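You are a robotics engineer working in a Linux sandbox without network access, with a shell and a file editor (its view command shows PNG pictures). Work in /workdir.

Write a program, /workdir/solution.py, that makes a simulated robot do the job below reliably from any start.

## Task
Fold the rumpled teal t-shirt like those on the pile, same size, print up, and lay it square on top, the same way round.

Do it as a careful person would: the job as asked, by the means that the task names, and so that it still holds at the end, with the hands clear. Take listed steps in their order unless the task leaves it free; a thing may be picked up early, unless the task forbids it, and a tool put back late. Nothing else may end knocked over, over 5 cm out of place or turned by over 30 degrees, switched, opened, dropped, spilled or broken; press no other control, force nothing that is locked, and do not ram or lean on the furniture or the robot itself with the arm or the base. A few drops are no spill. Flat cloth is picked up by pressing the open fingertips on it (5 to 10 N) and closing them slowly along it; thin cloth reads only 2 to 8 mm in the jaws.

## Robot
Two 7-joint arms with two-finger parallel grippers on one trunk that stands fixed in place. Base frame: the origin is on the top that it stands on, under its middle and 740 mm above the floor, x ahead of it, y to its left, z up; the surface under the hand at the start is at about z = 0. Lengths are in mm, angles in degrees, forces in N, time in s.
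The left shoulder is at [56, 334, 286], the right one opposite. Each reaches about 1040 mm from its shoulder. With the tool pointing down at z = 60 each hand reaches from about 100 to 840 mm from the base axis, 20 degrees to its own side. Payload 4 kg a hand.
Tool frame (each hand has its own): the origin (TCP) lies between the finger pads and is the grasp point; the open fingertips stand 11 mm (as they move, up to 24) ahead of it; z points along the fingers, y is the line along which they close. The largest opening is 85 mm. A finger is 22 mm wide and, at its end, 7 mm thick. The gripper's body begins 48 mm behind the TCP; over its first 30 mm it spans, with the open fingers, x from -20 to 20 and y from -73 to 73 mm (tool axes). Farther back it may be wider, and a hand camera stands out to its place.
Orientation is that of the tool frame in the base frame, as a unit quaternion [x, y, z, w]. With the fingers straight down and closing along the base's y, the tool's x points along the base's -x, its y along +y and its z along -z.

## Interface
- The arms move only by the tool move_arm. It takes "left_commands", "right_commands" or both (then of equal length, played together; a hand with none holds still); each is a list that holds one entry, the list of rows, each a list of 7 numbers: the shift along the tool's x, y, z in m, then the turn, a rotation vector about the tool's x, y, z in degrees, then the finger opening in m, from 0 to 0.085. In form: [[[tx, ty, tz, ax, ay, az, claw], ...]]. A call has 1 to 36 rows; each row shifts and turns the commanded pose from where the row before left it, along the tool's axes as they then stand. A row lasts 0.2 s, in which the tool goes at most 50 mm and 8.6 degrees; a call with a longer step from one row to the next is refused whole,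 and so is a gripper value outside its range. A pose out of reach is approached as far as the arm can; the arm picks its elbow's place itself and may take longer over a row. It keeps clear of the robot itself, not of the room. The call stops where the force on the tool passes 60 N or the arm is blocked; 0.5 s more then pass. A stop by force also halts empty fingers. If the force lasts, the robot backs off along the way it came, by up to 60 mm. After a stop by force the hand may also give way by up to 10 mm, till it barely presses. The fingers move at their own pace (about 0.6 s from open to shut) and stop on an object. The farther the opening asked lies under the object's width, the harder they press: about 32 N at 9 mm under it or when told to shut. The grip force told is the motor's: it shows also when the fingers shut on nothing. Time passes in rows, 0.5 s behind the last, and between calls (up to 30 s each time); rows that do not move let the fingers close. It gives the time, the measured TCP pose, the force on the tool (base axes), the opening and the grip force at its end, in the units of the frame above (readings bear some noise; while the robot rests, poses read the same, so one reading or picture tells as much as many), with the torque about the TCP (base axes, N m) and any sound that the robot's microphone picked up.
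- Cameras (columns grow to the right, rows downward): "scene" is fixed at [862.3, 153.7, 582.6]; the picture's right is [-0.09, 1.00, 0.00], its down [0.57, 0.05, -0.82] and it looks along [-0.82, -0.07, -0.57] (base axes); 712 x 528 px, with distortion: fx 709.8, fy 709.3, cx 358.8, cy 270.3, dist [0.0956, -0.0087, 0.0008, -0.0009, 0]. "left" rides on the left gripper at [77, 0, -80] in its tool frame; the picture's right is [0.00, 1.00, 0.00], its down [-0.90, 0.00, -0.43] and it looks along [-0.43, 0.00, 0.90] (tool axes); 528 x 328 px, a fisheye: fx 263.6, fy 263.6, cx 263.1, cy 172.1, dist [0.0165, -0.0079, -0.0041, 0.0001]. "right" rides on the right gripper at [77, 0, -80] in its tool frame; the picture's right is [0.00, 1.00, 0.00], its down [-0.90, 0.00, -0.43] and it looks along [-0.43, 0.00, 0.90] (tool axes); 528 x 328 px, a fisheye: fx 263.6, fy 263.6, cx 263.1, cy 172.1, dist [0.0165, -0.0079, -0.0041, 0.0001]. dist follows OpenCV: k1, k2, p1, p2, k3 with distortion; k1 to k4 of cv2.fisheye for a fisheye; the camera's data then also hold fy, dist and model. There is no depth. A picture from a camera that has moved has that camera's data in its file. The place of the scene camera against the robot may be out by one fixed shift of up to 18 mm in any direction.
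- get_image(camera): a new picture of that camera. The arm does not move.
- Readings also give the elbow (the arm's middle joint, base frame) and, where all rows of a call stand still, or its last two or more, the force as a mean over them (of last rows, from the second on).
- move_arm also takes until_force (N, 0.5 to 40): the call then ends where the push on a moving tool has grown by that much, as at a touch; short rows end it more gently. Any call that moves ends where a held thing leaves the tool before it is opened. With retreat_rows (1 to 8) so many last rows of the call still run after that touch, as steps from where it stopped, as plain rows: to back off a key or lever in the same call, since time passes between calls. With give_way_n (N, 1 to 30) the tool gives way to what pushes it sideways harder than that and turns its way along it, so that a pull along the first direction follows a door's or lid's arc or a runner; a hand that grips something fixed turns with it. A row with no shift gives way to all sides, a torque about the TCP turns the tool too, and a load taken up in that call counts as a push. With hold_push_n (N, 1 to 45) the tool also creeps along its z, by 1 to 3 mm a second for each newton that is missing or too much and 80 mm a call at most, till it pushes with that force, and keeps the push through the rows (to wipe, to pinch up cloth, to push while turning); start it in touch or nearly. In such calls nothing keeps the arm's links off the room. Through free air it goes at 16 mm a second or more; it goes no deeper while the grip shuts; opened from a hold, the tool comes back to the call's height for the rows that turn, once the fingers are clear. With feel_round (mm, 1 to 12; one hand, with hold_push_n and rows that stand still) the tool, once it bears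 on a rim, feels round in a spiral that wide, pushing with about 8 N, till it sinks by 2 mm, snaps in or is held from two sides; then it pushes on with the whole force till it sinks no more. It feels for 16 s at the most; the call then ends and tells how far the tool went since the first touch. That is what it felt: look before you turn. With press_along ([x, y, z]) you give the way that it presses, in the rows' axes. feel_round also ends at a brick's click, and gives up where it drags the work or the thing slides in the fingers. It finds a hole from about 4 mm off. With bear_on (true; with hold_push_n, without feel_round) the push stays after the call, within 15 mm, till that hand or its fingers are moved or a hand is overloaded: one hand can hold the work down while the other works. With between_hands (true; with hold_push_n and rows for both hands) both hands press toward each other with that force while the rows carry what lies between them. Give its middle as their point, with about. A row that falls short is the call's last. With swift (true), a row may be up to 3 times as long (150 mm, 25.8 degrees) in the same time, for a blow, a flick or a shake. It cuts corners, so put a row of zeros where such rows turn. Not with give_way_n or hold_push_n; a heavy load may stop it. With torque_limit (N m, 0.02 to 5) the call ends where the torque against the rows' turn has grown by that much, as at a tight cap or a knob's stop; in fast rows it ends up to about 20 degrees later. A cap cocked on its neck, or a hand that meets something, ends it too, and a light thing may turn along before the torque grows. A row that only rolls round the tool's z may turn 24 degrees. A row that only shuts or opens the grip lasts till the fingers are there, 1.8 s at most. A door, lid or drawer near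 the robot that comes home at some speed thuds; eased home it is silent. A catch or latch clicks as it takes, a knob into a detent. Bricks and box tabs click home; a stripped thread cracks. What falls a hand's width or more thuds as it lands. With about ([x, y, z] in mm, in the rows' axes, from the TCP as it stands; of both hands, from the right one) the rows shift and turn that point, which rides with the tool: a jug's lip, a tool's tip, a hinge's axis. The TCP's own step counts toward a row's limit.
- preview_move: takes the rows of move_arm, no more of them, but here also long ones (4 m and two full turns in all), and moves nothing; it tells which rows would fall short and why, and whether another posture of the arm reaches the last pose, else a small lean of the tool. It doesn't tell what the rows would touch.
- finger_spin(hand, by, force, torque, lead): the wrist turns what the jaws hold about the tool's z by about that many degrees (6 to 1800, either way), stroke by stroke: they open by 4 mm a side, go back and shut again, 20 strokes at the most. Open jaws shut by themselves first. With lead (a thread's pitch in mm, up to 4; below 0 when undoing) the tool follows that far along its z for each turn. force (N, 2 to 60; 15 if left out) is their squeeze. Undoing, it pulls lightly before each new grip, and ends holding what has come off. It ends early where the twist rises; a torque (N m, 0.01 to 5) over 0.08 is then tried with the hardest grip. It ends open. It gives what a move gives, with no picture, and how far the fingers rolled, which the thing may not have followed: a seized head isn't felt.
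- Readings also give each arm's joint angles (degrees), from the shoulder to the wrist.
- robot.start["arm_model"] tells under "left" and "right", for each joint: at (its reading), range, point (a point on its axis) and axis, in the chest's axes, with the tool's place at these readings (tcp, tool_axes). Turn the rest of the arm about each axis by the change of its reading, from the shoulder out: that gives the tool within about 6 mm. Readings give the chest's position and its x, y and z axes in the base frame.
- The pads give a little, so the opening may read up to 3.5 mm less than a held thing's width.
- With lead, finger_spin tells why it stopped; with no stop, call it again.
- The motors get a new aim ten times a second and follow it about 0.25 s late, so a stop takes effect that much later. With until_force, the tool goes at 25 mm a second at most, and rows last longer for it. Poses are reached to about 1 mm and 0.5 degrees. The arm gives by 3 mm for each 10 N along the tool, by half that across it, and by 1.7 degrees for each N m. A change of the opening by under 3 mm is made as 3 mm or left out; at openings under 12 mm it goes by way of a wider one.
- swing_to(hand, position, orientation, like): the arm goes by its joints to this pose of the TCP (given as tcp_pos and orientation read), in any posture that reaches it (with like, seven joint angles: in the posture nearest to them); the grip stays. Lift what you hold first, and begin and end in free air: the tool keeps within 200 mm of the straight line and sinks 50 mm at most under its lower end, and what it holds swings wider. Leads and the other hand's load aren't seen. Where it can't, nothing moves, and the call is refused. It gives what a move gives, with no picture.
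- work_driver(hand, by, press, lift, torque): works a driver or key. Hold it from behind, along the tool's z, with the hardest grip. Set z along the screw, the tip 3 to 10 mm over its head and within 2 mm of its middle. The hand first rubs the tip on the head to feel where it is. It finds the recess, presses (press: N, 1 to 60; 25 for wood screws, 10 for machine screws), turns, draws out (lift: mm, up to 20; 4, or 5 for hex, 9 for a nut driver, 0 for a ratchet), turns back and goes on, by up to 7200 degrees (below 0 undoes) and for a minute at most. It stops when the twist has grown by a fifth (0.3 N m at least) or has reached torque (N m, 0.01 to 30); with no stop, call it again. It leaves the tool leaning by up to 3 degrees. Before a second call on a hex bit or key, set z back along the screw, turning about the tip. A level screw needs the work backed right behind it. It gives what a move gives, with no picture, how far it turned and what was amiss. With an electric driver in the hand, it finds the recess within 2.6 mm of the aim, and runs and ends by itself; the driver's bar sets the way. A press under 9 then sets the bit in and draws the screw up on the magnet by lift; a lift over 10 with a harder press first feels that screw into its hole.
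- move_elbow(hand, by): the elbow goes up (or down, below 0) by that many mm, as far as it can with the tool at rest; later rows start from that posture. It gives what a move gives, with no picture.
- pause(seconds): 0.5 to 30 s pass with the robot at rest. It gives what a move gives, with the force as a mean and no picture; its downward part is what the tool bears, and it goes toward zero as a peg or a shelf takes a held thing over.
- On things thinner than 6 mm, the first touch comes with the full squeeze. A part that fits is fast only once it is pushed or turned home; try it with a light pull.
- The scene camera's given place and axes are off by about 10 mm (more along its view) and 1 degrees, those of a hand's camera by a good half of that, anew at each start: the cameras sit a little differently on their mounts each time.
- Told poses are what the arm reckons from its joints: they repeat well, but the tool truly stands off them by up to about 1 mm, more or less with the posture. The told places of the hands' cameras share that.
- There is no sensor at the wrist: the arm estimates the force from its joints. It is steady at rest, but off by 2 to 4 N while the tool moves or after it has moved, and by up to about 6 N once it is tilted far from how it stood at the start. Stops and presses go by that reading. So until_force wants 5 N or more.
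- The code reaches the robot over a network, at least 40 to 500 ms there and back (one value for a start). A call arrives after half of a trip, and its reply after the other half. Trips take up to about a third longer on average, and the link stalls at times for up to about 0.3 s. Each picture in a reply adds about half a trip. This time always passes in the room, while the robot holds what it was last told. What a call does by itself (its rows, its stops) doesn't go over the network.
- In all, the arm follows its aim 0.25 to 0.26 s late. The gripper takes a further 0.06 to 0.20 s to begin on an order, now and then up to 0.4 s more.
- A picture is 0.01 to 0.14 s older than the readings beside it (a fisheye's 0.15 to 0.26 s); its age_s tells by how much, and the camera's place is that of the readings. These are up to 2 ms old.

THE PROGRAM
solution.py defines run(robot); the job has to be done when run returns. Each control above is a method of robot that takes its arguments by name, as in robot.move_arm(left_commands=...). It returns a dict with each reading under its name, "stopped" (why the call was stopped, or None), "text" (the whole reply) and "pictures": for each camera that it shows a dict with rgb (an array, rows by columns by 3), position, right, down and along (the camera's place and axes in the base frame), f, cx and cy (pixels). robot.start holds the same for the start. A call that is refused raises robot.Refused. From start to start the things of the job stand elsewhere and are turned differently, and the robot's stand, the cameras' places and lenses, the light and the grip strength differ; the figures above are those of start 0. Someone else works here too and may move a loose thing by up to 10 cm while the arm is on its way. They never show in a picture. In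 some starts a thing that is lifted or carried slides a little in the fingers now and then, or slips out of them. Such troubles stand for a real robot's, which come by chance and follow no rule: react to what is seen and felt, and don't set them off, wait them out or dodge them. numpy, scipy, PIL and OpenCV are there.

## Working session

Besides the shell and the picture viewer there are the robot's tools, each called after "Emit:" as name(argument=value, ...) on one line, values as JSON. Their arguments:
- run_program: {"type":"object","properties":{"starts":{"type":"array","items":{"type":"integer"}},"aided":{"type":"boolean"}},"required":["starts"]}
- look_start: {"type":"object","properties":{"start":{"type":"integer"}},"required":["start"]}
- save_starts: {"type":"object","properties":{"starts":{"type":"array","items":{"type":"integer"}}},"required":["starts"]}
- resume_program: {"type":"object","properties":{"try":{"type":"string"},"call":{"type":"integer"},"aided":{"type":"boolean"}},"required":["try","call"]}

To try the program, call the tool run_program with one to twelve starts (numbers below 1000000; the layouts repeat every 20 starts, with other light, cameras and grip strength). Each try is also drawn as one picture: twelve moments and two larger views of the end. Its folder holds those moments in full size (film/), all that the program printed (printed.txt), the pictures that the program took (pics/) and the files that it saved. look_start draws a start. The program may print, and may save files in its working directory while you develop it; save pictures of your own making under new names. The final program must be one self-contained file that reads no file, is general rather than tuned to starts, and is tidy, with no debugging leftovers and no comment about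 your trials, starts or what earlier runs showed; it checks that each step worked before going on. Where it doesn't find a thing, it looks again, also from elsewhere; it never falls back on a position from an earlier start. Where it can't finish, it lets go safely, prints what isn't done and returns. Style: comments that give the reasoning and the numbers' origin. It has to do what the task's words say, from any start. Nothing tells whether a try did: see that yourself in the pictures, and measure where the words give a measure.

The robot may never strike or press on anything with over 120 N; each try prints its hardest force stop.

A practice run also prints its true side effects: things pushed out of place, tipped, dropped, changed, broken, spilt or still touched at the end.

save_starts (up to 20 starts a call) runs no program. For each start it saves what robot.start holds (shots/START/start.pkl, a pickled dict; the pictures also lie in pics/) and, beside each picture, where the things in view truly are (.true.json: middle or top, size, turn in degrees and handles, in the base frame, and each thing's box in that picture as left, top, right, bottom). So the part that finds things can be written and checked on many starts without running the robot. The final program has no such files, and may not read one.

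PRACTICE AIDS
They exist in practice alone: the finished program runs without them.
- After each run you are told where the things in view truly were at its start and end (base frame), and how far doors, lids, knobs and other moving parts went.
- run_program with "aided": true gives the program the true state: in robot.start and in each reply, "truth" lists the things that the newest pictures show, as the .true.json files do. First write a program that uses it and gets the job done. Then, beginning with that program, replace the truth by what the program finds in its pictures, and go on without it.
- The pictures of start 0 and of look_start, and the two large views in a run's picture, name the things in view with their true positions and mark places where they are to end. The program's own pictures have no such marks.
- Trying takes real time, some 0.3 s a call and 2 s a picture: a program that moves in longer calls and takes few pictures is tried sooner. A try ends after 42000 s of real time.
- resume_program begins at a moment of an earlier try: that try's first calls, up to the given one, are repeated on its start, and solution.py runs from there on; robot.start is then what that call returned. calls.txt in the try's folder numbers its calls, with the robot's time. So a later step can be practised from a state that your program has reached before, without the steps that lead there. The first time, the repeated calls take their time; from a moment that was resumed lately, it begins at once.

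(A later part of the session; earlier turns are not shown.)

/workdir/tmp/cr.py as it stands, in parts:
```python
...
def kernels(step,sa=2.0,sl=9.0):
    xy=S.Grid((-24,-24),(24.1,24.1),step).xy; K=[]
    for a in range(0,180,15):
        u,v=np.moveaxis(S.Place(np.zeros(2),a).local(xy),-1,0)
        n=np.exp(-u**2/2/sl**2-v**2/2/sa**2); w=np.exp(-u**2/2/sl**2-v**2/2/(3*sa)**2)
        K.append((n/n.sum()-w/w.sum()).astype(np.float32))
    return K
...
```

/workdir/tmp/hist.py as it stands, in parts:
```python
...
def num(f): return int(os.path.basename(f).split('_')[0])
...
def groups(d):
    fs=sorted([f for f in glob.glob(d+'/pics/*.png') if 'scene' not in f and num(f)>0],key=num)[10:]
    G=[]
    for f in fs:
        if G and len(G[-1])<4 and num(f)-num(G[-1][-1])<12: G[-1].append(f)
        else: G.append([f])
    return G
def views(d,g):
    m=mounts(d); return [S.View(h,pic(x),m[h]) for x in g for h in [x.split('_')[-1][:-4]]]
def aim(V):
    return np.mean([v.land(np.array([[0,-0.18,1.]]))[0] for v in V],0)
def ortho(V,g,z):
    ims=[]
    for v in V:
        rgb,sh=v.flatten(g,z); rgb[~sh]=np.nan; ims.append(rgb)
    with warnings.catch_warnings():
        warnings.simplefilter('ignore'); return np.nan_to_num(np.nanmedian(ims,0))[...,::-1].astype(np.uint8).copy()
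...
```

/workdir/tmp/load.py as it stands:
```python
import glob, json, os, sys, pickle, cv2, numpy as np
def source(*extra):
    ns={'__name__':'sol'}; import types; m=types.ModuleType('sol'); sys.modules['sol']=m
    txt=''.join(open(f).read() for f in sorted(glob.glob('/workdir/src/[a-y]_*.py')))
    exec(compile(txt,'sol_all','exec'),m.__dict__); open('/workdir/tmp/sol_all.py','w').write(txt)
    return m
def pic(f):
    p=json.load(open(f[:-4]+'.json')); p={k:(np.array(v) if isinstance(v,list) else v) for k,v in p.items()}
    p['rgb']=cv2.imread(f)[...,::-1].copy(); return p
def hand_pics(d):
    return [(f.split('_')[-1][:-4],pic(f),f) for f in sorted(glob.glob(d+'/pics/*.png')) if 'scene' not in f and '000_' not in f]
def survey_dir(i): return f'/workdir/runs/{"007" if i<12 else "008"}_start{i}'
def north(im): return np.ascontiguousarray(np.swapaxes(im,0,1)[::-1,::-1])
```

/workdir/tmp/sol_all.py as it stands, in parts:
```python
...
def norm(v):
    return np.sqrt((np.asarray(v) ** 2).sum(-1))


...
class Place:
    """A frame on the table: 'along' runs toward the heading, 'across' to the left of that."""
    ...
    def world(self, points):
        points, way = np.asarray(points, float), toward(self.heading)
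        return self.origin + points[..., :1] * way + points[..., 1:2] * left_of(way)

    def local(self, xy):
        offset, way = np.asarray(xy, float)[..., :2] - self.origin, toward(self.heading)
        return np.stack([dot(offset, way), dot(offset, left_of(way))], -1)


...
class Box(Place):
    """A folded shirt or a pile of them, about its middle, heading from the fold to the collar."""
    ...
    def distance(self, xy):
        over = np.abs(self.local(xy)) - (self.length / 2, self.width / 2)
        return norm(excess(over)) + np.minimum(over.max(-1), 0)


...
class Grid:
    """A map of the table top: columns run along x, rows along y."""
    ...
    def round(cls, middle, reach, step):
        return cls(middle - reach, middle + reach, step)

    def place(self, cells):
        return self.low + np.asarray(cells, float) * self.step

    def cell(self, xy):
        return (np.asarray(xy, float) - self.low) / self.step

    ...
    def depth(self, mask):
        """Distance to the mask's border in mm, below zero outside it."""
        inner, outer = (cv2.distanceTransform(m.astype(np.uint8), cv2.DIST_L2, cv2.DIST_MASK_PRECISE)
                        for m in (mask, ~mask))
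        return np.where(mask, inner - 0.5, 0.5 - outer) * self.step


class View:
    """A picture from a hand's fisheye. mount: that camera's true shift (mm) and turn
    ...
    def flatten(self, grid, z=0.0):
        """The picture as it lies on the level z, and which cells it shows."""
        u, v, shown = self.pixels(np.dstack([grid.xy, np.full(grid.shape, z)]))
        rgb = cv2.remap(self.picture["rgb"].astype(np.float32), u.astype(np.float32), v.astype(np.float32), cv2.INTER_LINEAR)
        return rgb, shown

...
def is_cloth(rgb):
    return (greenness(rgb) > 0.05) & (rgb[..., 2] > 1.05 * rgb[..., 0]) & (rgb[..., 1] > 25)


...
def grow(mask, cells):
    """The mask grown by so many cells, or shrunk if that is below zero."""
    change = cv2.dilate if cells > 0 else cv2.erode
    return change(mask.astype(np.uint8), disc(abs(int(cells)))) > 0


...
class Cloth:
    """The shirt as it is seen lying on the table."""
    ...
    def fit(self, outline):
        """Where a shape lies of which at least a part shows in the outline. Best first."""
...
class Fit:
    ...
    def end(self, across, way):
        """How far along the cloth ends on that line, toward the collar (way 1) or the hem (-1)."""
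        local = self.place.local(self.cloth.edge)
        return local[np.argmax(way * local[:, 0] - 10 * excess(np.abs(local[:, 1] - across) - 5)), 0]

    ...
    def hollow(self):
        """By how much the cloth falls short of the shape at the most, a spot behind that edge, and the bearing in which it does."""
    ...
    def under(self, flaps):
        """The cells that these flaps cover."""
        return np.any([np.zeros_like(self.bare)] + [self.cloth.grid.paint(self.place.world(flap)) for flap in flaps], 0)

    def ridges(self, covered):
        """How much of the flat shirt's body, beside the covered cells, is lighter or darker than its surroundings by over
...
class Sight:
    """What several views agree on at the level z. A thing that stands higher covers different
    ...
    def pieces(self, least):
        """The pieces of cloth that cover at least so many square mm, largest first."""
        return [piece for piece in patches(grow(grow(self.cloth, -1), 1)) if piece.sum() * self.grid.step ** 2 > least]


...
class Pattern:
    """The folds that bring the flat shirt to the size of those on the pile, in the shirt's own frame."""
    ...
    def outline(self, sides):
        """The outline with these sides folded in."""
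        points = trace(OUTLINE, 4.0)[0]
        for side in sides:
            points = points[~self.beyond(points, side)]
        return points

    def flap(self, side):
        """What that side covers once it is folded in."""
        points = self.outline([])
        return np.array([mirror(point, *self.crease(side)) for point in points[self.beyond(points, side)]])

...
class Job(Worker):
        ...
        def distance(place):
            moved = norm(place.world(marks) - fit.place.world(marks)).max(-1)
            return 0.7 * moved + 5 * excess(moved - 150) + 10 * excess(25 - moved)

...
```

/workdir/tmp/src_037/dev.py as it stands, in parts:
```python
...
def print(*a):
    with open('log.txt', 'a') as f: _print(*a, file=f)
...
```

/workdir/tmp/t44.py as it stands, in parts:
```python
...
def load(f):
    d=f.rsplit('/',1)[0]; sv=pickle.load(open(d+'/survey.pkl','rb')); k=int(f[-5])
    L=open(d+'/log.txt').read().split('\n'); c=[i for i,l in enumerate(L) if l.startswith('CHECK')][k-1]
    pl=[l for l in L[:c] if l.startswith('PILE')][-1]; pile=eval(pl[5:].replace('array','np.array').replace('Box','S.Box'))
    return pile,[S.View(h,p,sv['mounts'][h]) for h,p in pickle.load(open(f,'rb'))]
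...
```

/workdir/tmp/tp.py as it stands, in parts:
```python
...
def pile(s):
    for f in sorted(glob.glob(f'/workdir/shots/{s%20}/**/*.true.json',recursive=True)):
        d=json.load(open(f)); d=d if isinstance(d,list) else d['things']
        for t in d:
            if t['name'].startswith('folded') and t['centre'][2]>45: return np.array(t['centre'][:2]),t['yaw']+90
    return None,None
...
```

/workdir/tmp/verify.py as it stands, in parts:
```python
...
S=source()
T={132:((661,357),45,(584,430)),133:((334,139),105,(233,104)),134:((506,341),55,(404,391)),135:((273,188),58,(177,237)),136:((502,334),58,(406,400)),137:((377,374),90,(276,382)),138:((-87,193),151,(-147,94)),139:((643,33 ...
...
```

View /workdir/tmp/cr0.png

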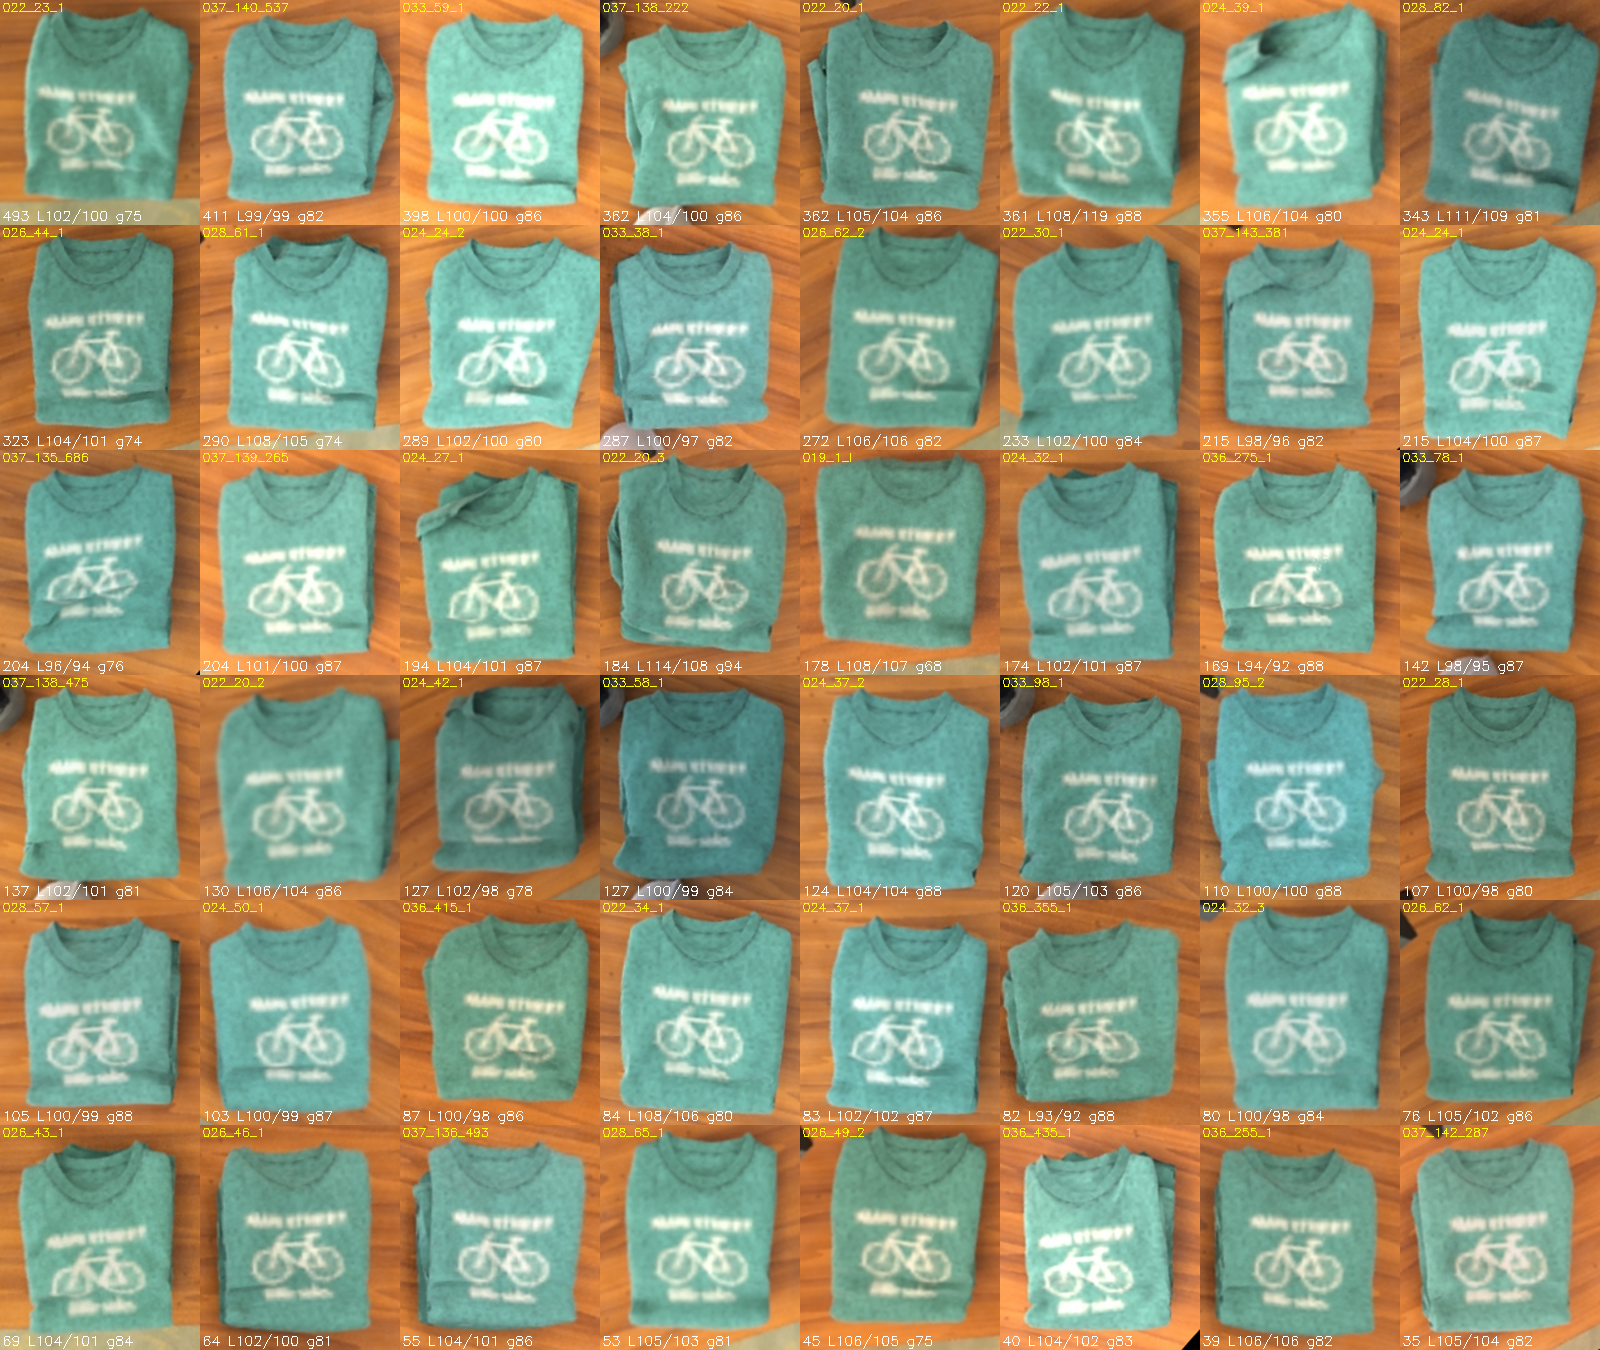

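```bash
cd /workdir/tmp; export OMP_NUM_THREADS=1; cat > flats.py <<'EOF'
from hist import *
from verify import T
from multiprocessing import Pool
def one(s):
    d=f'/workdir/runs/037_start{s}'; c,yaw,_=T[s]; pile=S.Box(np.array(c,float),yaw+90.,229.,189.,62.); pat=S.Pattern(pile); out=[]
    for g in groups(d):
        z=json.load(open(g[0][:-4]+'.json'))['position'][2]
        if z<520: out.append((s,num(g[0]),'pile')); continue
        V=views(d,g); sight=S.Sight(V,S.Grid.round(aim(V).round(),560,2.0),4.,pile); pcs=[p for p in sight.pieces(12000) if pile.distance(sight.grid.xy[p].mean(0))>0]
        if not pcs: continue
        cl=S.Cloth(sight,pcs[0])
        if len(cl.ink)*4>500 or cl.area<85000: continue
        for t in ([],[1],[-1]):
            f=cl.fit(pat.outline(t))[0]
            if f.stray<2000 and f.missing<9000:
                cov=f.under([pat.flap(x) for x in t]); g0=S.Grid((-40,-280),(460,280),2.0); g0.xy=f.place.world(g0.xy); im=ortho(V,g0,4)
                cv2.polylines(im,[g0.cell(pat.outline(t)).round().astype(np.int32)],True,(0,0,255),1)
                out.append((s,num(g[0]),t,f.stray,f.missing,f.hollow()[0] if f.missing else 0,f.ridges(cov)[0],[f.end(a,1)-f.end(a,-1) for a in (53,-53)],north(im),f.place)); break
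    return out
if __name__=='__main__':
    R=sum(Pool(2).map(one,list(T)),[]); pickle.dump([r[:9] for r in R],open('flats.pkl','wb'))
    for r in R: print(*r[:3],*[np.round(x) for x in r[3:8]])
EOF
time python3 flats.py | awk '$3!="pile"{print} $3=="pile"{printf "%s %s pile\n",$1,$2}' | column -c 200
```

```text
bash: column: command not found
Traceback (most recent call last):
  File "/workdir/tmp/flats.py", line 21, in <module>
    R=sum(Pool(2).map(one,list(T)),[]); pickle.dump([r[:9] for r in R],open('flats.pkl','wb'))
          ~~~~~~~~~~~^^^^^^^^^^^^^
multiprocessing.pool.MaybeEncodingError: Error sending result: '[[(132, 28, 'pile'), (132, 89, [1], np.float64(908.0), np.float64(5748.0), np.float64(58.657925083662676), np.float64(3188.0), [np.float64(426.1141009037966), np.float64(406.18322394636505)], array([[[ 55, 139, 233],
        [ 56, 139, 233],
        [ 56, 140, 234],
        ...,
        [120, 174, 199],
        [119, 173, 197],
        [119, 171, 195]],

       [[ 56, 138, 233],
        [ 56, 139, 234],
        [ 57, 141, 235],
        ...,
        [120, 173, 198],
        [119, 171, 195],
        [118, 170, 193]],

       [[ 56, 140, 234],
        [ 57, 140, 235],
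        [ 57, 141, 235],
        ...,
        [118, 173, 196],
        [118, 172, 195],
        [119, 172, 193]],

       ...,

       [[ 66, 147, 238],
        [ 66, 147, 238],
        [ 66, 146, 238],
        ...,
        [126, 176, 201],
        [125, 176, 202],
        [125, 176, 202]],

       [[ 66, 147, 238],
        [ 66, 147, 239],
        [ 66, 147, 238],
        ...,
        [128, 177, 201],
        [126, 176, 200],
        [125, 176, 200]],

       [[ 65, 146, 238],
        [ 65, 146, 238],
        [ 65, 146, 238],
        ...,
        [128, 177, 201],
        [126, 176, 200],
        [125, 176, 200]]], shape=(250, 280, 3), dtype=uint8), Place(origin=array([193.83470573, -67.51401905]), heading=np.float64(44.33398455725673))), (132, 108, [1], np.float64(832.0), np.float64(6736.0), np.float64(72.60138474182736), np.float64(7132.0), [np.float64(432.6728045197469), np.float64(403.95832317274386)], array([[[ 55, 136, 227],
        [ 56, 138, 228],
        [ 57, 140, 230],
        ...,
        [127, 191, 218],
        [127, 193, 221],
        [125, 192, 219]],

       [[ 56, 136, 227],
        [ 58, 138, 228],
        [ 59, 139, 229],
        ...,
        [128, 193, 218],
        [127, 193, 220],
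        [126, 192, 219]],

       [[ 57, 137, 229],
        [ 59, 139, 229],
        [ 60, 140, 230],
        ...,
        [129, 194, 219],
        [129, 194, 220],
        [128, 192, 219]],

       ...,

       [[ 66, 141, 229],
        [ 67, 141, 229],
        [ 67, 141, 229],
        ...,
        [126, 178, 201],
        [126, 178, 201],
        [126, 178, 201]],

       [[ 67, 141, 230],
        [ 67, 142, 229],
        [ 67, 141, 229],
        ...,
        [126, 179, 202],
        [127, 179, 203],
        [127, 179, 202]],

       [[ 67, 141, 229],
        [ 67, 142, 229],
        [ 67, 141, 228],
        ...,
        [127, 179, 203],
        [127, 179, 203],
        [127, 180, 203]]], shape=(250, 280, 3), dtype=uint8), Place(origin=array([194.40107982, -65.97434177]), heading=np.float64(43.817162163031206))), (132, 130, [], np.float64(96.0), np.float64(0.0), 0, np.float64(204.0), [np.float64(425.68985940282045), np.float64(430.9289460580074)], array([[[ 60, 132, 219],
        [ 58, 132, 219],
        [ 58, 133, 220],
        ...,
        [106, 159, 179],
        [108, 159, 178],
        [110, 160, 180]],

       [[ 59, 132, 218],
        [ 58, 132, 219],
        [ 57, 132, 220],
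        ...,
        [107, 159, 178],
        [109, 159, 179],
        [112, 160, 180]],

       [[ 60, 133, 220],
        [ 59, 133, 220],
        [ 57, 132, 220],
        ...,
        [109, 160, 179],
        [110, 159, 178],
        [112, 161, 180]],

       ...,

       [[ 62, 119, 164],
        [ 63, 123, 168],
        [ 59, 122, 167],
        ...,
        [ 56, 116, 198],
        [ 57, 117, 198],
        [ 55, 114, 196]],

       [[ 61, 118, 162],
        [ 65, 125, 170],
        [ 59, 123, 168],
        ...,
        [ 56, 117, 198],
        [ 57, 117, 199],
        [ 55, 115, 197]],

       [[ 59, 117, 161],
        [ 63, 122, 167],
        [ 60, 124, 169],
        ...,
        [ 56, 116, 198],
        [ 57, 118, 200],
        [ 56, 116, 198]]], shape=(250, 280, 3), dtype=uint8), Place(origin=array([182.25063167,  42.81408053]), heading=np.float64(31.072731359476236))), (132, 149, [1], np.float64(28.0), np.float64(0.0), 0, np.float64(1324.0), [np.float64(431.9063068304366), np.float64(430.63476423870185)], array([[[ 61, 140, 232],
        [ 60, 140, 233],
        [ 59, 140, 233],
        ...,
        [120, 174, 194],
        [122, 175, 195],
        [120, 173, 194]],

       [[ 60, 139, 231],
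        [ 60, 140, 233],
        [ 59, 140, 233],
        ...,
        [122, 176, 196],
        [123, 178, 198],
        [122, 176, 196]],

       [[ 59, 138, 231],
        [ 59, 139, 233],
        [ 60, 140, 234],
        ...,
        [122, 176, 196],
        [124, 178, 198],
        [123, 177, 197]],

       ...,

       [[ 59, 119, 167],
        [ 61, 126, 172],
        [ 60, 128, 175],
        ...,
        [ 53, 118, 205],
        [ 56, 123, 210],
        [ 59, 126, 213]],

       [[ 59, 121, 168],
        [ 65, 128, 174],
        [ 61, 128, 176],
        ...,
        [ 52, 117, 204],
        [ 56, 122, 210],
        [ 58, 125, 213]],

       [[ 58, 120, 167],
        [ 64, 127, 174],
        [ 63, 130, 178],
        ...,
        [ 52, 118, 205],
        [ 55, 121, 210],
        [ 57, 124, 213]]], shape=(250, 280, 3), dtype=uint8), Place(origin=array([180.33533906,  42.46322136]), heading=np.float64(30.465179179040693))), (132, 191, 'pile'), (132, 223, 'pile'), (132, 377, [], np.float64(0.0), np.float64(1664.0), np.float64(12.300912332688752), np.float64(12264.0), [np.float64(424.1753890709153), np.float64(419.910687221658)], array([[[ 59, 131, 219],
        [ 58, 129, 217],
        [ 59, 128, 215],
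        ...,
        [124, 176, 195],
        [123, 176, 194],
        [123, 175, 193]],

       [[ 58, 132, 220],
        [ 58, 129, 217],
        [ 58, 128, 216],
        ...,
        [123, 175, 194],
        [122, 174, 193],
        [121, 172, 193]],

       [[ 57, 132, 221],
        [ 55, 127, 216],
        [ 56, 126, 215],
        ...,
        [122, 174, 193],
        [120, 172, 191],
        [119, 170, 194]],

       ...,

       [[ 51,  91, 142],
        [ 57,  95, 140],
        [ 61, 108, 154],
        ...,
        [ 63, 122, 202],
        [ 62, 121, 201],
        [ 64, 123, 204]],

       [[ 56,  95, 141],
        [ 62, 109, 155],
        [ 56, 116, 166],
        ...,
        [ 63, 122, 204],
        [ 61, 121, 201],
        [ 62, 122, 203]],

       [[ 70, 111, 158],
        [ 58, 120, 168],
        [ 55, 118, 170],
        ...,
        [ 63, 124, 206],
        [ 61, 121, 203],
        [ 60, 121, 202]]], shape=(250, 280, 3), dtype=uint8), Place(origin=array([156.23301814,  52.31602515]), heading=np.float64(26.134012536805116))), (132, 395, [], np.float64(0.0), np.float64(1192.0), np.float64(18.502638240533628), np.float64(14640.0), [np.float64(417.25397039821627), np.float64(414.6144310451888)], array([[[ 55, 122, 209],
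        [ 57, 125, 211],
        [ 59, 127, 213],
        ...,
        [124, 174, 191],
        [123, 173, 191],
        [122, 172, 190]],

       [[ 54, 121, 207],
        [ 57, 123, 210],
        [ 58, 125, 212],
        ...,
        [125, 176, 193],
        [124, 175, 193],
        [123, 174, 192]],

       [[ 53, 120, 207],
        [ 56, 122, 209],
        [ 57, 124, 211],
        ...,
        [124, 175, 194],
        [124, 175, 194],
        [124, 175, 193]],

       ...,

       [[ 54, 120, 175],
        [ 54, 121, 176],
        [ 56, 123, 175],
        ...,
        [ 55, 122, 208],
        [ 54, 121, 207],
        [ 53, 119, 205]],

       [[ 54, 120, 177],
        [ 54, 120, 176],
        [ 56, 122, 175],
        ...,
        [ 55, 121, 207],
        [ 54, 121, 208],
        [ 54, 121, 206]],

       [[ 53, 119, 174],
        [ 54, 120, 174],
        [ 56, 121, 175],
        ...,
        [ 55, 122, 207],
        [ 55, 122, 209],
        [ 55, 122, 207]]], shape=(250, 280, 3), dtype=uint8), Place(origin=array([173.93702852,  27.32152806]), heading=np.float64(28.761536206684088))), (132, 414, [], np.float64(0.0), np.float64(0.0), 0, np.float64(9236.0), [np.float64(428.88082307765865), np.float64(424.3938942130496)], array([[[121, 173, 195],
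        [122, 173, 195],
        [122, 172, 195],
        ...,
        [125, 175, 200],
        [124, 175, 199],
        [123, 174, 200]],

       [[120, 172, 194],
        [121, 172, 194],
        [121, 171, 194],
        ...,
        [125, 176, 200],
        [124, 176, 199],
        [123, 176, 200]],

       [[119, 171, 194],
        [119, 170, 193],
        [120, 171, 193],
        ...,
        [125, 177, 200],
        [124, 176, 199],
        [123, 176, 199]],

       ...,

       [[ 60, 137, 229],
        [ 58, 137, 229],
        [ 58, 137, 228],
        ...,
        [ 90, 109, 129],
        [ 90, 109, 128],
        [ 88, 105, 123]],

       [[ 60, 136, 227],
        [ 59, 136, 227],
        [ 58, 136, 228],
        ...,
        [ 92, 111, 130],
        [ 85, 103, 122],
        [ 82,  99, 117]],

       [[ 60, 137, 228],
        [ 60, 137, 228],
        [ 61, 138, 229],
        ...,
        [ 87, 105, 125],
        [ 81,  98, 117],
        [ 74,  90, 108]]], shape=(250, 280, 3), dtype=uint8), Place(origin=array([245.60727473, 199.5665559 ]), heading=np.float64(313.3772572452787))), (132, 432, [], np.float64(0.0), np.float64(0.0), 0, np.float64(6720.0), [np.float64(432.94651076556767), np.float64(438.00357745716735)], array([[[113, 160, 181],
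        [112, 160, 180],
        [111, 159, 179],
        ...,
        [123, 170, 193],
        [123, 171, 194],
        [123, 171, 195]],

       [[113, 160, 180],
        [111, 158, 179],
        [111, 158, 178],
        ...,
        [124, 172, 196],
        [124, 172, 197],
        [125, 172, 197]],

       [[112, 159, 180],
        [111, 159, 179],
        [111, 159, 179],
        ...,
        [124, 176, 203],
        [125, 175, 201],
        [126, 174, 200]],

       ...,

       [[ 63, 136, 224],
        [ 61, 136, 224],
        [ 61, 136, 224],
        ...,
        [ 77,  94, 110],
        [ 66,  81,  98],
        [ 62,  74,  89]],

       [[ 63, 135, 221],
        [ 63, 136, 222],
        [ 62, 135, 222],
        ...,
        [ 66,  82,  98],
        [ 61,  74,  89],
        [ 62,  75,  90]],

       [[ 57, 127, 215],
        [ 57, 128, 214],
        [ 57, 128, 214],
        ...,
        [ 61,  73,  88],
        [ 62,  75,  89],
        [ 64,  76,  90]]], shape=(250, 280, 3), dtype=uint8), Place(origin=array([238.65637117, 199.19237715]), heading=np.float64(313.8772907931857))), (132, 450, [], np.float64(0.0), np.float64(132.0), np.float64(3.1390593569753236), np.float64(2120.0), [np.float64(424.4639701961722), np.float64(428.4182505242088)], array([[[114, 172, 199],
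        [114, 170, 197],
        [114, 168, 195],
        ...,
        [121, 173, 198],
        [121, 174, 199],
        [121, 175, 200]],

       [[113, 173, 202],
        [114, 172, 200],
        [114, 170, 197],
        ...,
        [120, 174, 199],
        [121, 176, 200],
        [122, 178, 200]],

       [[115, 177, 206],
        [115, 175, 204],
        [114, 172, 201],
        ...,
        [120, 175, 200],
        [122, 177, 200],
        [123, 179, 200]],

       ...,

       [[ 50, 116, 204],
        [ 50, 118, 204],
        [ 50, 118, 203],
        ...,
        [ 84, 102, 127],
        [ 70,  87, 109],
        [ 62,  74,  93]],

       [[ 53, 122, 209],
        [ 54, 123, 210],
        [ 54, 122, 209],
        ...,
        [ 84, 104, 130],
        [ 75,  93, 115],
        [ 64,  78,  98]],

       [[ 54, 122, 211],
        [ 54, 122, 211],
        [ 55, 124, 211],
        ...,
        [ 86, 108, 137],
        [ 77,  97, 121],
        [ 66,  82, 103]]], shape=(250, 280, 3), dtype=uint8), Place(origin=array([237.52603248, 209.57879349]), heading=np.float64(314.1492080573715))), (132, 467, [1], np.float64(4.0), np.float64(4.0), np.float64(0.06262196858049399), np.float64(2280.0), [np.float64(430.13429804363983), np.float64(428.5044747759417)], array([[[121, 173, 196],
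        [121, 174, 197],
        [122, 174, 196],
        ...,
        [123, 179, 206],
        [124, 179, 206],
        [124, 177, 204]],

       [[122, 173, 197],
        [122, 174, 197],
        [122, 174, 196],
        ...,
        [126, 182, 208],
        [125, 181, 208],
        [125, 180, 207]],

       [[123, 174, 198],
        [123, 174, 197],
        [122, 173, 196],
        ...,
        [127, 185, 209],
        [125, 183, 207],
        [126, 182, 207]],

       ...,

       [[ 59, 137, 232],
        [ 59, 137, 232],
        [ 61, 139, 233],
        ...,
        [ 58,  92, 141],
        [ 71, 101, 144],
        [ 81, 107, 143]],

       [[ 55, 130, 225],
        [ 55, 130, 225],
        [ 55, 131, 225],
        ...,
        [ 51,  87, 142],
        [ 63,  95, 143],
        [ 75, 104, 144]],

       [[ 52, 125, 219],
        [ 52, 126, 218],
        [ 54, 126, 217],
        ...,
        [ 50,  84, 140],
        [ 55,  89, 142],
        [ 67,  97, 143]]], shape=(250, 280, 3), dtype=uint8), Place(origin=array([241.07574816, 211.70351437]), heading=np.float64(312.9858254004064))), (132, 507, 'pile'), (132, 537, 'pile')], [(133, 28, 'pile'), (133, 174, [], np.float64(164.0), np.float64(0.0), 0, np.float64(3476.0), [np.float64(426.3767347116903), np.float64(427.1209372764739)], array([[[125, 132, 138],
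        [125, 131, 138],
        [124, 131, 138],
        ...,
        [ 71, 140, 216],
        [ 71, 140, 217],
        [ 71, 141, 218]],

       [[125, 132, 137],
        [126, 132, 137],
        [126, 132, 138],
        ...,
        [ 71, 139, 217],
        [ 70, 139, 217],
        [ 69, 140, 218]],

       [[125, 132, 137],
        [126, 132, 136],
        [126, 132, 137],
        ...,
        [ 68, 138, 215],
        [ 68, 138, 216],
        [ 68, 138, 217]],

       ...,

       [[ 53, 114, 190],
        [ 56, 115, 190],
        [ 56, 115, 190],
        ...,
        [131, 170, 180],
        [131, 170, 180],
        [132, 171, 180]],

       [[ 53, 114, 190],
        [ 55, 115, 190],
        [ 56, 114, 189],
        ...,
        [132, 170, 180],
        [132, 171, 180],
        [133, 171, 181]],

       [[ 53, 115, 190],
        [ 55, 115, 190],
        [ 55, 114, 189],
        ...,
        [132, 169, 180],
        [133, 170, 180],
        [133, 170, 180]]], shape=(250, 280, 3), dtype=uint8), Place(origin=array([ 334.38390367, -425.71170219]), heading=np.float64(100.88497602291862))), (133, 200, [], np.float64(284.0), np.float64(252.0), np.float64(7.142847374640134), np.float64(2948.0), [np.float64(414.75670731508484), np.float64(423.19577038772627)], array([[[106, 114, 129],
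        [108, 115, 129],
        [110, 117, 129],
        ...,
        [ 65, 138, 216],
        [ 65, 137, 215],
        [ 66, 137, 215]],

       [[109, 117, 129],
        [108, 114, 129],
        [109, 116, 129],
        ...,
        [ 64, 137, 215],
        [ 64, 136, 215],
        [ 64, 137, 215]],

       [[108, 117, 130],
        [111, 118, 129],
        [112, 118, 129],
        ...,
        [ 63, 136, 216],
        [ 63, 137, 216],
        [ 63, 138, 217]],

       ...,

       [[ 51, 113, 187],
        [ 52, 114, 189],
        [ 51, 113, 187],
        ...,
        [139, 179, 191],
        [138, 178, 190],
        [137, 178, 189]],

       [[ 51, 113, 186],
        [ 52, 113, 186],
        [ 51, 113, 187],
        ...,
        [139, 179, 191],
        [138, 179, 191],
        [137, 178, 189]],

       [[ 51, 112, 185],
        [ 51, 113, 186],
        [ 51, 112, 186],
        ...,
        [137, 177, 189],
        [137, 178, 190],
        [137, 177, 189]]], shape=(250, 280, 3), dtype=uint8), Place(origin=array([ 327.02887212, -435.27059633]), heading=np.float64(100.13160772006296))), (133, 218, [1], np.float64(308.0), np.float64(0.0), 0, np.float64(1204.0), [np.float64(420.07901405242774), np.float64(420.1085748623684)], array([[[126, 134, 142],
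        [127, 135, 140],
        [120, 126, 129],
        ...,
        [ 67, 146, 229],
        [ 66, 146, 228],
        [ 68, 147, 229]],

       [[125, 132, 142],
        [126, 134, 143],
        [127, 135, 142],
        ...,
        [ 67, 147, 230],
        [ 66, 147, 229],
        [ 67, 148, 230]],

       [[123, 130, 142],
        [124, 131, 142],
        [124, 132, 142],
        ...,
        [ 65, 145, 229],
        [ 64, 145, 229],
        [ 66, 146, 229]],

       ...,

       [[ 62, 140, 223],
        [ 60, 135, 219],
        [ 57, 129, 214],
        ...,
        [142, 181, 189],
        [144, 184, 194],
        [145, 186, 198]],

       [[ 63, 139, 220],
        [ 60, 134, 217],
        [ 56, 128, 212],
        ...,
        [145, 183, 192],
        [145, 185, 196],
        [146, 187, 199]],

       [[ 63, 138, 220],
        [ 59, 133, 216],
        [ 55, 128, 211],
        ...,
        [147, 185, 194],
        [147, 187, 198],
        [147, 189, 202]]], shape=(250, 280, 3), dtype=uint8), Place(origin=array([ 318.15754136, -434.64343769]), heading=np.float64(98.74613846500203))), (133, 278, 'pile'), (133, 308, 'pile')]]'. Reason: 'PicklingError("Can't pickle <class 'sol.Place'>: it's not the same object as sol.Place")'

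real	0m52.159s
user	1m37.555s
sys	0m4.551s
```

```bash
cd /workdir/tmp; export OMP_NUM_THREADS=1; sed -i 's/north(im),f.place))/north(im)))/' flats.py; python3 flats.py 2>&1 | cut -c1-120 | head -150 | paste - - 
```

```text
132 28 pile	132 89 [1] 908.0 5748.0 59.0 3188.0 [426. 406.]
132 108 [1] 832.0 6736.0 73.0 7132.0 [433. 404.]	132 130 [] 96.0 0.0 0 204.0 [426. 431.]
132 149 [1] 28.0 0.0 0 1324.0 [432. 431.]	132 191 pile
132 223 pile	132 377 [] 0.0 1664.0 12.0 12264.0 [424. 420.]
132 395 [] 0.0 1192.0 19.0 14640.0 [417. 415.]	132 414 [] 0.0 0.0 0 9236.0 [429. 424.]
132 432 [] 0.0 0.0 0 6720.0 [433. 438.]	132 450 [] 0.0 132.0 3.0 2120.0 [424. 428.]
132 467 [1] 4.0 4.0 0.0 2280.0 [430. 429.]	132 507 pile
132 537 pile	133 28 pile
133 174 [] 164.0 0.0 0 3476.0 [426. 427.]	133 200 [] 284.0 252.0 7.0 2948.0 [415. 423.]
133 218 [1] 308.0 0.0 0 1204.0 [420. 420.]	133 278 pile
133 308 pile	134 28 pile
134 161 [1] 1176.0 6020.0 47.0 3504.0 [443. 408.]	134 182 [] 280.0 8116.0 31.0 6892.0 [397. 390.]
134 201 [] 144.0 748.0 18.0 868.0 [427. 427.]	134 219 [1] 0.0 420.0 14.0 1808.0 [430. 429.]
134 261 pile	134 294 pile
135 28 pile	135 228 [-1] 0.0 4188.0 39.0 5364.0 [420. 343.]
135 248 [1] 0.0 96.0 7.0 2816.0 [424. 424.]	135 288 pile
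135 319 pile	135 413 [1] 0.0 3160.0 21.0 5992.0 [392. 392.]
135 431 [1] 28.0 72.0 2.0 5824.0 [434. 434.]	135 562 [-1] 0.0 6084.0 25.0 11336.0 [394. 401.]
135 579 [-1] 28.0 5560.0 31.0 7420.0 [405. 416.]	135 598 [1] 20.0 112.0 7.0 4436.0 [427. 420.]
135 656 pile	135 686 pile
136 28 pile	136 111 [] 0.0 4704.0 24.0 4280.0 [407. 411.]
136 133 [] 96.0 4104.0 41.0 5272.0 [396. 411.]	136 298 [] 0.0 5496.0 32.0 5492.0 [389. 378.]
136 316 [] 4.0 1936.0 19.0 5208.0 [403. 396.]	136 334 [] 0.0 3452.0 26.0 11200.0 [391. 383.]
136 352 [] 16.0 1116.0 11.0 4620.0 [415. 408.]	136 369 [] 36.0 1712.0 14.0 3048.0 [398. 394.]
136 387 [] 804.0 1632.0 13.0 1412.0 [404. 408.]	136 406 [] 412.0 40.0 2.0 1672.0 [420. 413.]
136 424 [1] 224.0 0.0 0 1656.0 [426. 417.]	136 463 pile
136 493 pile	137 28 pile
137 152 [] 4.0 0.0 0 6432.0 [431. 434.]	137 170 [] 12.0 0.0 0 4508.0 [417. 421.]
137 189 [] 0.0 84.0 2.0 3352.0 [429. 424.]	137 208 [] 240.0 416.0 5.0 748.0 [422. 415.]
137 226 [1] 624.0 4.0 1.0 1020.0 [424. 415.]	137 268 pile
137 299 pile	137 434 [] 112.0 3580.0 22.0 5764.0 [404. 384.]
137 453 [] 0.0 192.0 6.0 1084.0 [416. 419.]	137 471 [1] 0.0 252.0 8.0 3144.0 [425. 418.]
137 510 pile	137 540 pile
138 28 pile	138 87 [1] 1748.0 7312.0 55.0 6316.0 [425. 406.]
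138 109 [] 80.0 0.0 0 3752.0 [423. 428.]	138 128 [] 100.0 0.0 0 1544.0 [426. 428.]
138 147 [1] 0.0 0.0 0 1876.0 [428. 427.]	138 190 pile
138 222 pile	138 350 [] 0.0 140.0 3.0 11896.0 [418. 412.]
138 368 [] 0.0 888.0 10.0 6688.0 [423. 419.]	138 386 [] 0.0 1068.0 10.0 2156.0 [432. 430.]
138 403 [1] 104.0 248.0 3.0 2096.0 [440. 431.]	138 443 pile
138 475 pile	139 27 pile
139 173 [] 296.0 0.0 0 260.0 [427. 430.]	139 192 [1] 20.0 88.0 4.0 1564.0 [432. 426.]
139 234 pile	139 265 pile
140 29 pile	140 154 [] 64.0 84.0 4.0 572.0 [427. 436.]
140 173 [1] 0.0 0.0 0 1124.0 [433. 434.]	140 215 pile
140 263 pile	140 378 [] 136.0 7628.0 43.0 8600.0 [374. 370.]
140 396 [] 28.0 6892.0 38.0 6468.0 [393. 379.]	140 414 [] 164.0 3740.0 27.0 2184.0 [392. 388.]
140 433 [] 612.0 0.0 0 564.0 [423. 436.]	140 451 [1] 52.0 0.0 0 780.0 [434. 438.]
140 490 pile	140 537 pile
140 612 [] 20.0 0.0 0 1688.0 [421. 429.]	140 629 [1] 0.0 0.0 0 880.0 [428. 431.]
140 669 pile	140 698 pile
141 28 pile	141 195 [] 980.0 3800.0 21.0 13052.0 [403. 404.]
141 214 [] 8.0 32.0 3.0 4272.0 [428. 428.]	141 232 [] 44.0 64.0 2.0 2440.0 [417. 439.]
141 250 [1] 96.0 0.0 0 2680.0 [425. 442.]	141 291 pile
141 321 pile	142 29 pile
142 155 [] 64.0 1196.0 23.0 5720.0 [431. 423.]	142 175 [] 16.0 960.0 16.0 12028.0 [417. 416.]
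142 195 [] 576.0 44.0 2.0 1708.0 [427. 424.]	142 214 [1] 0.0 0.0 0 1620.0 [432. 423.]
142 255 pile	142 287 pile
143 28 pile	143 292 [] 808.0 664.0 11.0 932.0 [424. 405.]
143 310 [1] 32.0 436.0 7.0 1180.0 [430. 408.]	143 351 pile
143 381 pile	
```

```bash
cd /workdir/tmp; export OMP_NUM_THREADS=1; cat > cr2.py <<'EOF'
from hist import *
from cr import R, kernels
def measure(r):
    name,p,m,F,lev,ag=r; pile=S.Box(**p); V=[S.View(h,q,m[h]) for h,q in F]
    g0=S.Grid((-135,-120),(135,120),1.5); g=S.Grid((-135,-120),(135,120),1.5); g.xy=pile.world(g0.xy)
    sight=S.Sight(V,g,lev); votes=np.mean(sight.inks,0); ink=g0.xy[votes>=0.5]
    fr=S.Place(np.zeros(2),0.)
    for _ in range(3):
        L=fr.local(ink); line=L[L[:,0]>np.percentile(L[:,0],99)-(28 if _==0 else 20)]
        fr=S.Place(fr.world(line.mean(0)),fr.heading-np.degrees(np.arctan(np.polyfit(line[:,1],line[:,0],1)[0])))
    L=fr.local(ink); lens=[np.diff(np.percentile(L[s*L[:,1]>0,0],(1,99)))[0] for s in (1,-1)]
    X=fr.local(g0.xy); piece=S.Sight(V,g,lev-8).pieces(15000)[0]
    face=(g0.depth(piece)>10)&(S.norm((X-(88,0))/(70,68))>1)&(X[...,0]>-55)&(np.abs(X[...,1])<76)
    K=kernels(1.5); maps=[]; ims=[]
    for v,ik in zip(V,sight.inks):
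        rgb,sh=v.flatten(g,lev); ims.append(rgb[...,::-1].astype(np.uint8).copy())
        part=(S.grow(S.is_cloth(rgb)&sh&~ik,-3)&face).astype(np.float32)
        lg=np.log(rgb[...,1]+1); base=cv2.GaussianBlur(lg*part,(0,0),6)/(cv2.GaussianBlur(part,(0,0),6)+1e-6)
        d=((lg-base)*part).astype(np.float32)
        maps.append(np.max([-cv2.filter2D(d,-1,k) for k in K],0)*part)
    return dict(name=name,lens=lens,tilt=fr.heading,maps=maps,ims=ims,face=face)
def sheet(M,f,n=24):
    tiles=[]
    for m in M[:n]:
        k=int(np.argmax(m['areas'])); im=m['ims'][k].copy(); im[m['face']&~S.grow(m['face'],-1)&(np.indices(m['face'].shape).sum(0)%4==0)]=(0,0,255)
        im=cv2.resize(north(im),None,fx=1.25,fy=1.25,interpolation=cv2.INTER_CUBIC)
        cv2.putText(im,m['name'],(2,11),0,0.4,(0,255,255),1); cv2.putText(im,f"{m['score']:.0f} L{m['lens'][0]:.0f}/{m['lens'][1]:.0f} t{m['tilt']:.0f}",(2,220),0,0.45,(255,255,255),1); tiles.append(im)
    return np.vstack([np.hstack(tiles[k:k+8]) for k in range(0,n,8)])
if __name__=='__main__':
    M=[measure(r) for r in R]
    for m in M: m['areas']=np.array([(a>0.02).sum()*2.25 for a in m['maps']]); m['score']=np.mean(m['areas'])
    a=sheet(sorted(M,key=lambda m:-m['score']),0); b=sheet(sorted(M,key=lambda m:min(m['lens'])),0,16)
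    cv2.imwrite('cr2.png',np.vstack([a,b])); print(np.sort([round(m['score']) for m in M])); print(np.sort([round(min(m['lens'])) for m in M]))
    print([(m['name'],round(m['score']),round(min(m['lens']))) for m in M if m['name'][:3]=='037'])
EOF
python3 cr2.py 2>&1 | tail -20 | cut -c1-900
```

```text
[  0   0   0   1   3   3   5   7   7   8   8  10  10  10  11  11  11  12
  12  13  14  15  16  21  21  21  22  23  24  25  25  27  28  28  28  29
  29  30  30  31  31  32  32  33  34  34  35  36  37  38  40  42  42  43
  46  49  53  56  56  58  58  60  61  68  69  73  77  87  87  89  91  91
  92  92 108 115 118 141 145 176 182 205 216 216 239 260 265 272 299 424
 625]
[ 88  89  90  91  93  93  94  96  96  96  96  96  97  97  97  97  97  97
  97  97  97  98  98  98  98  98  98  99  99  99  99  99  99  99  99  99
 100 100 100 100 100 100 100 100 100 100 100 100 100 100 100 100 100 101
 101 101 101 101 101 101 101 101 101 101 102 102 102 102 102 102 102 103
 103 103 103 103 104 104 104 104 104 105 105 105 105 105 105 105 105 105
 107]
[('037_132_223', 3, 96), ('037_132_537', 24, 105), ('037_133_308', 89, 93), ('037_134_294', 21, 93), ('037_135_319', 141, 88), ('037_135_686', 205, 89), ('037_136_493', 25, 100), ('037_137_299', 37, 99), ('037_137_540', 28, 98), ('037_138_222', 424, 100), ('037_138_475', 16, 101), ('037_139_265', 11, 98), ('037_140_263', 13, 99), ('037_140_537', 27, 96), ('037_140_698', 0, 101), ('037_141_321', 30, 105), ('037_142_287', 87, 101), ('037_143_381', 260, 96)]
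```

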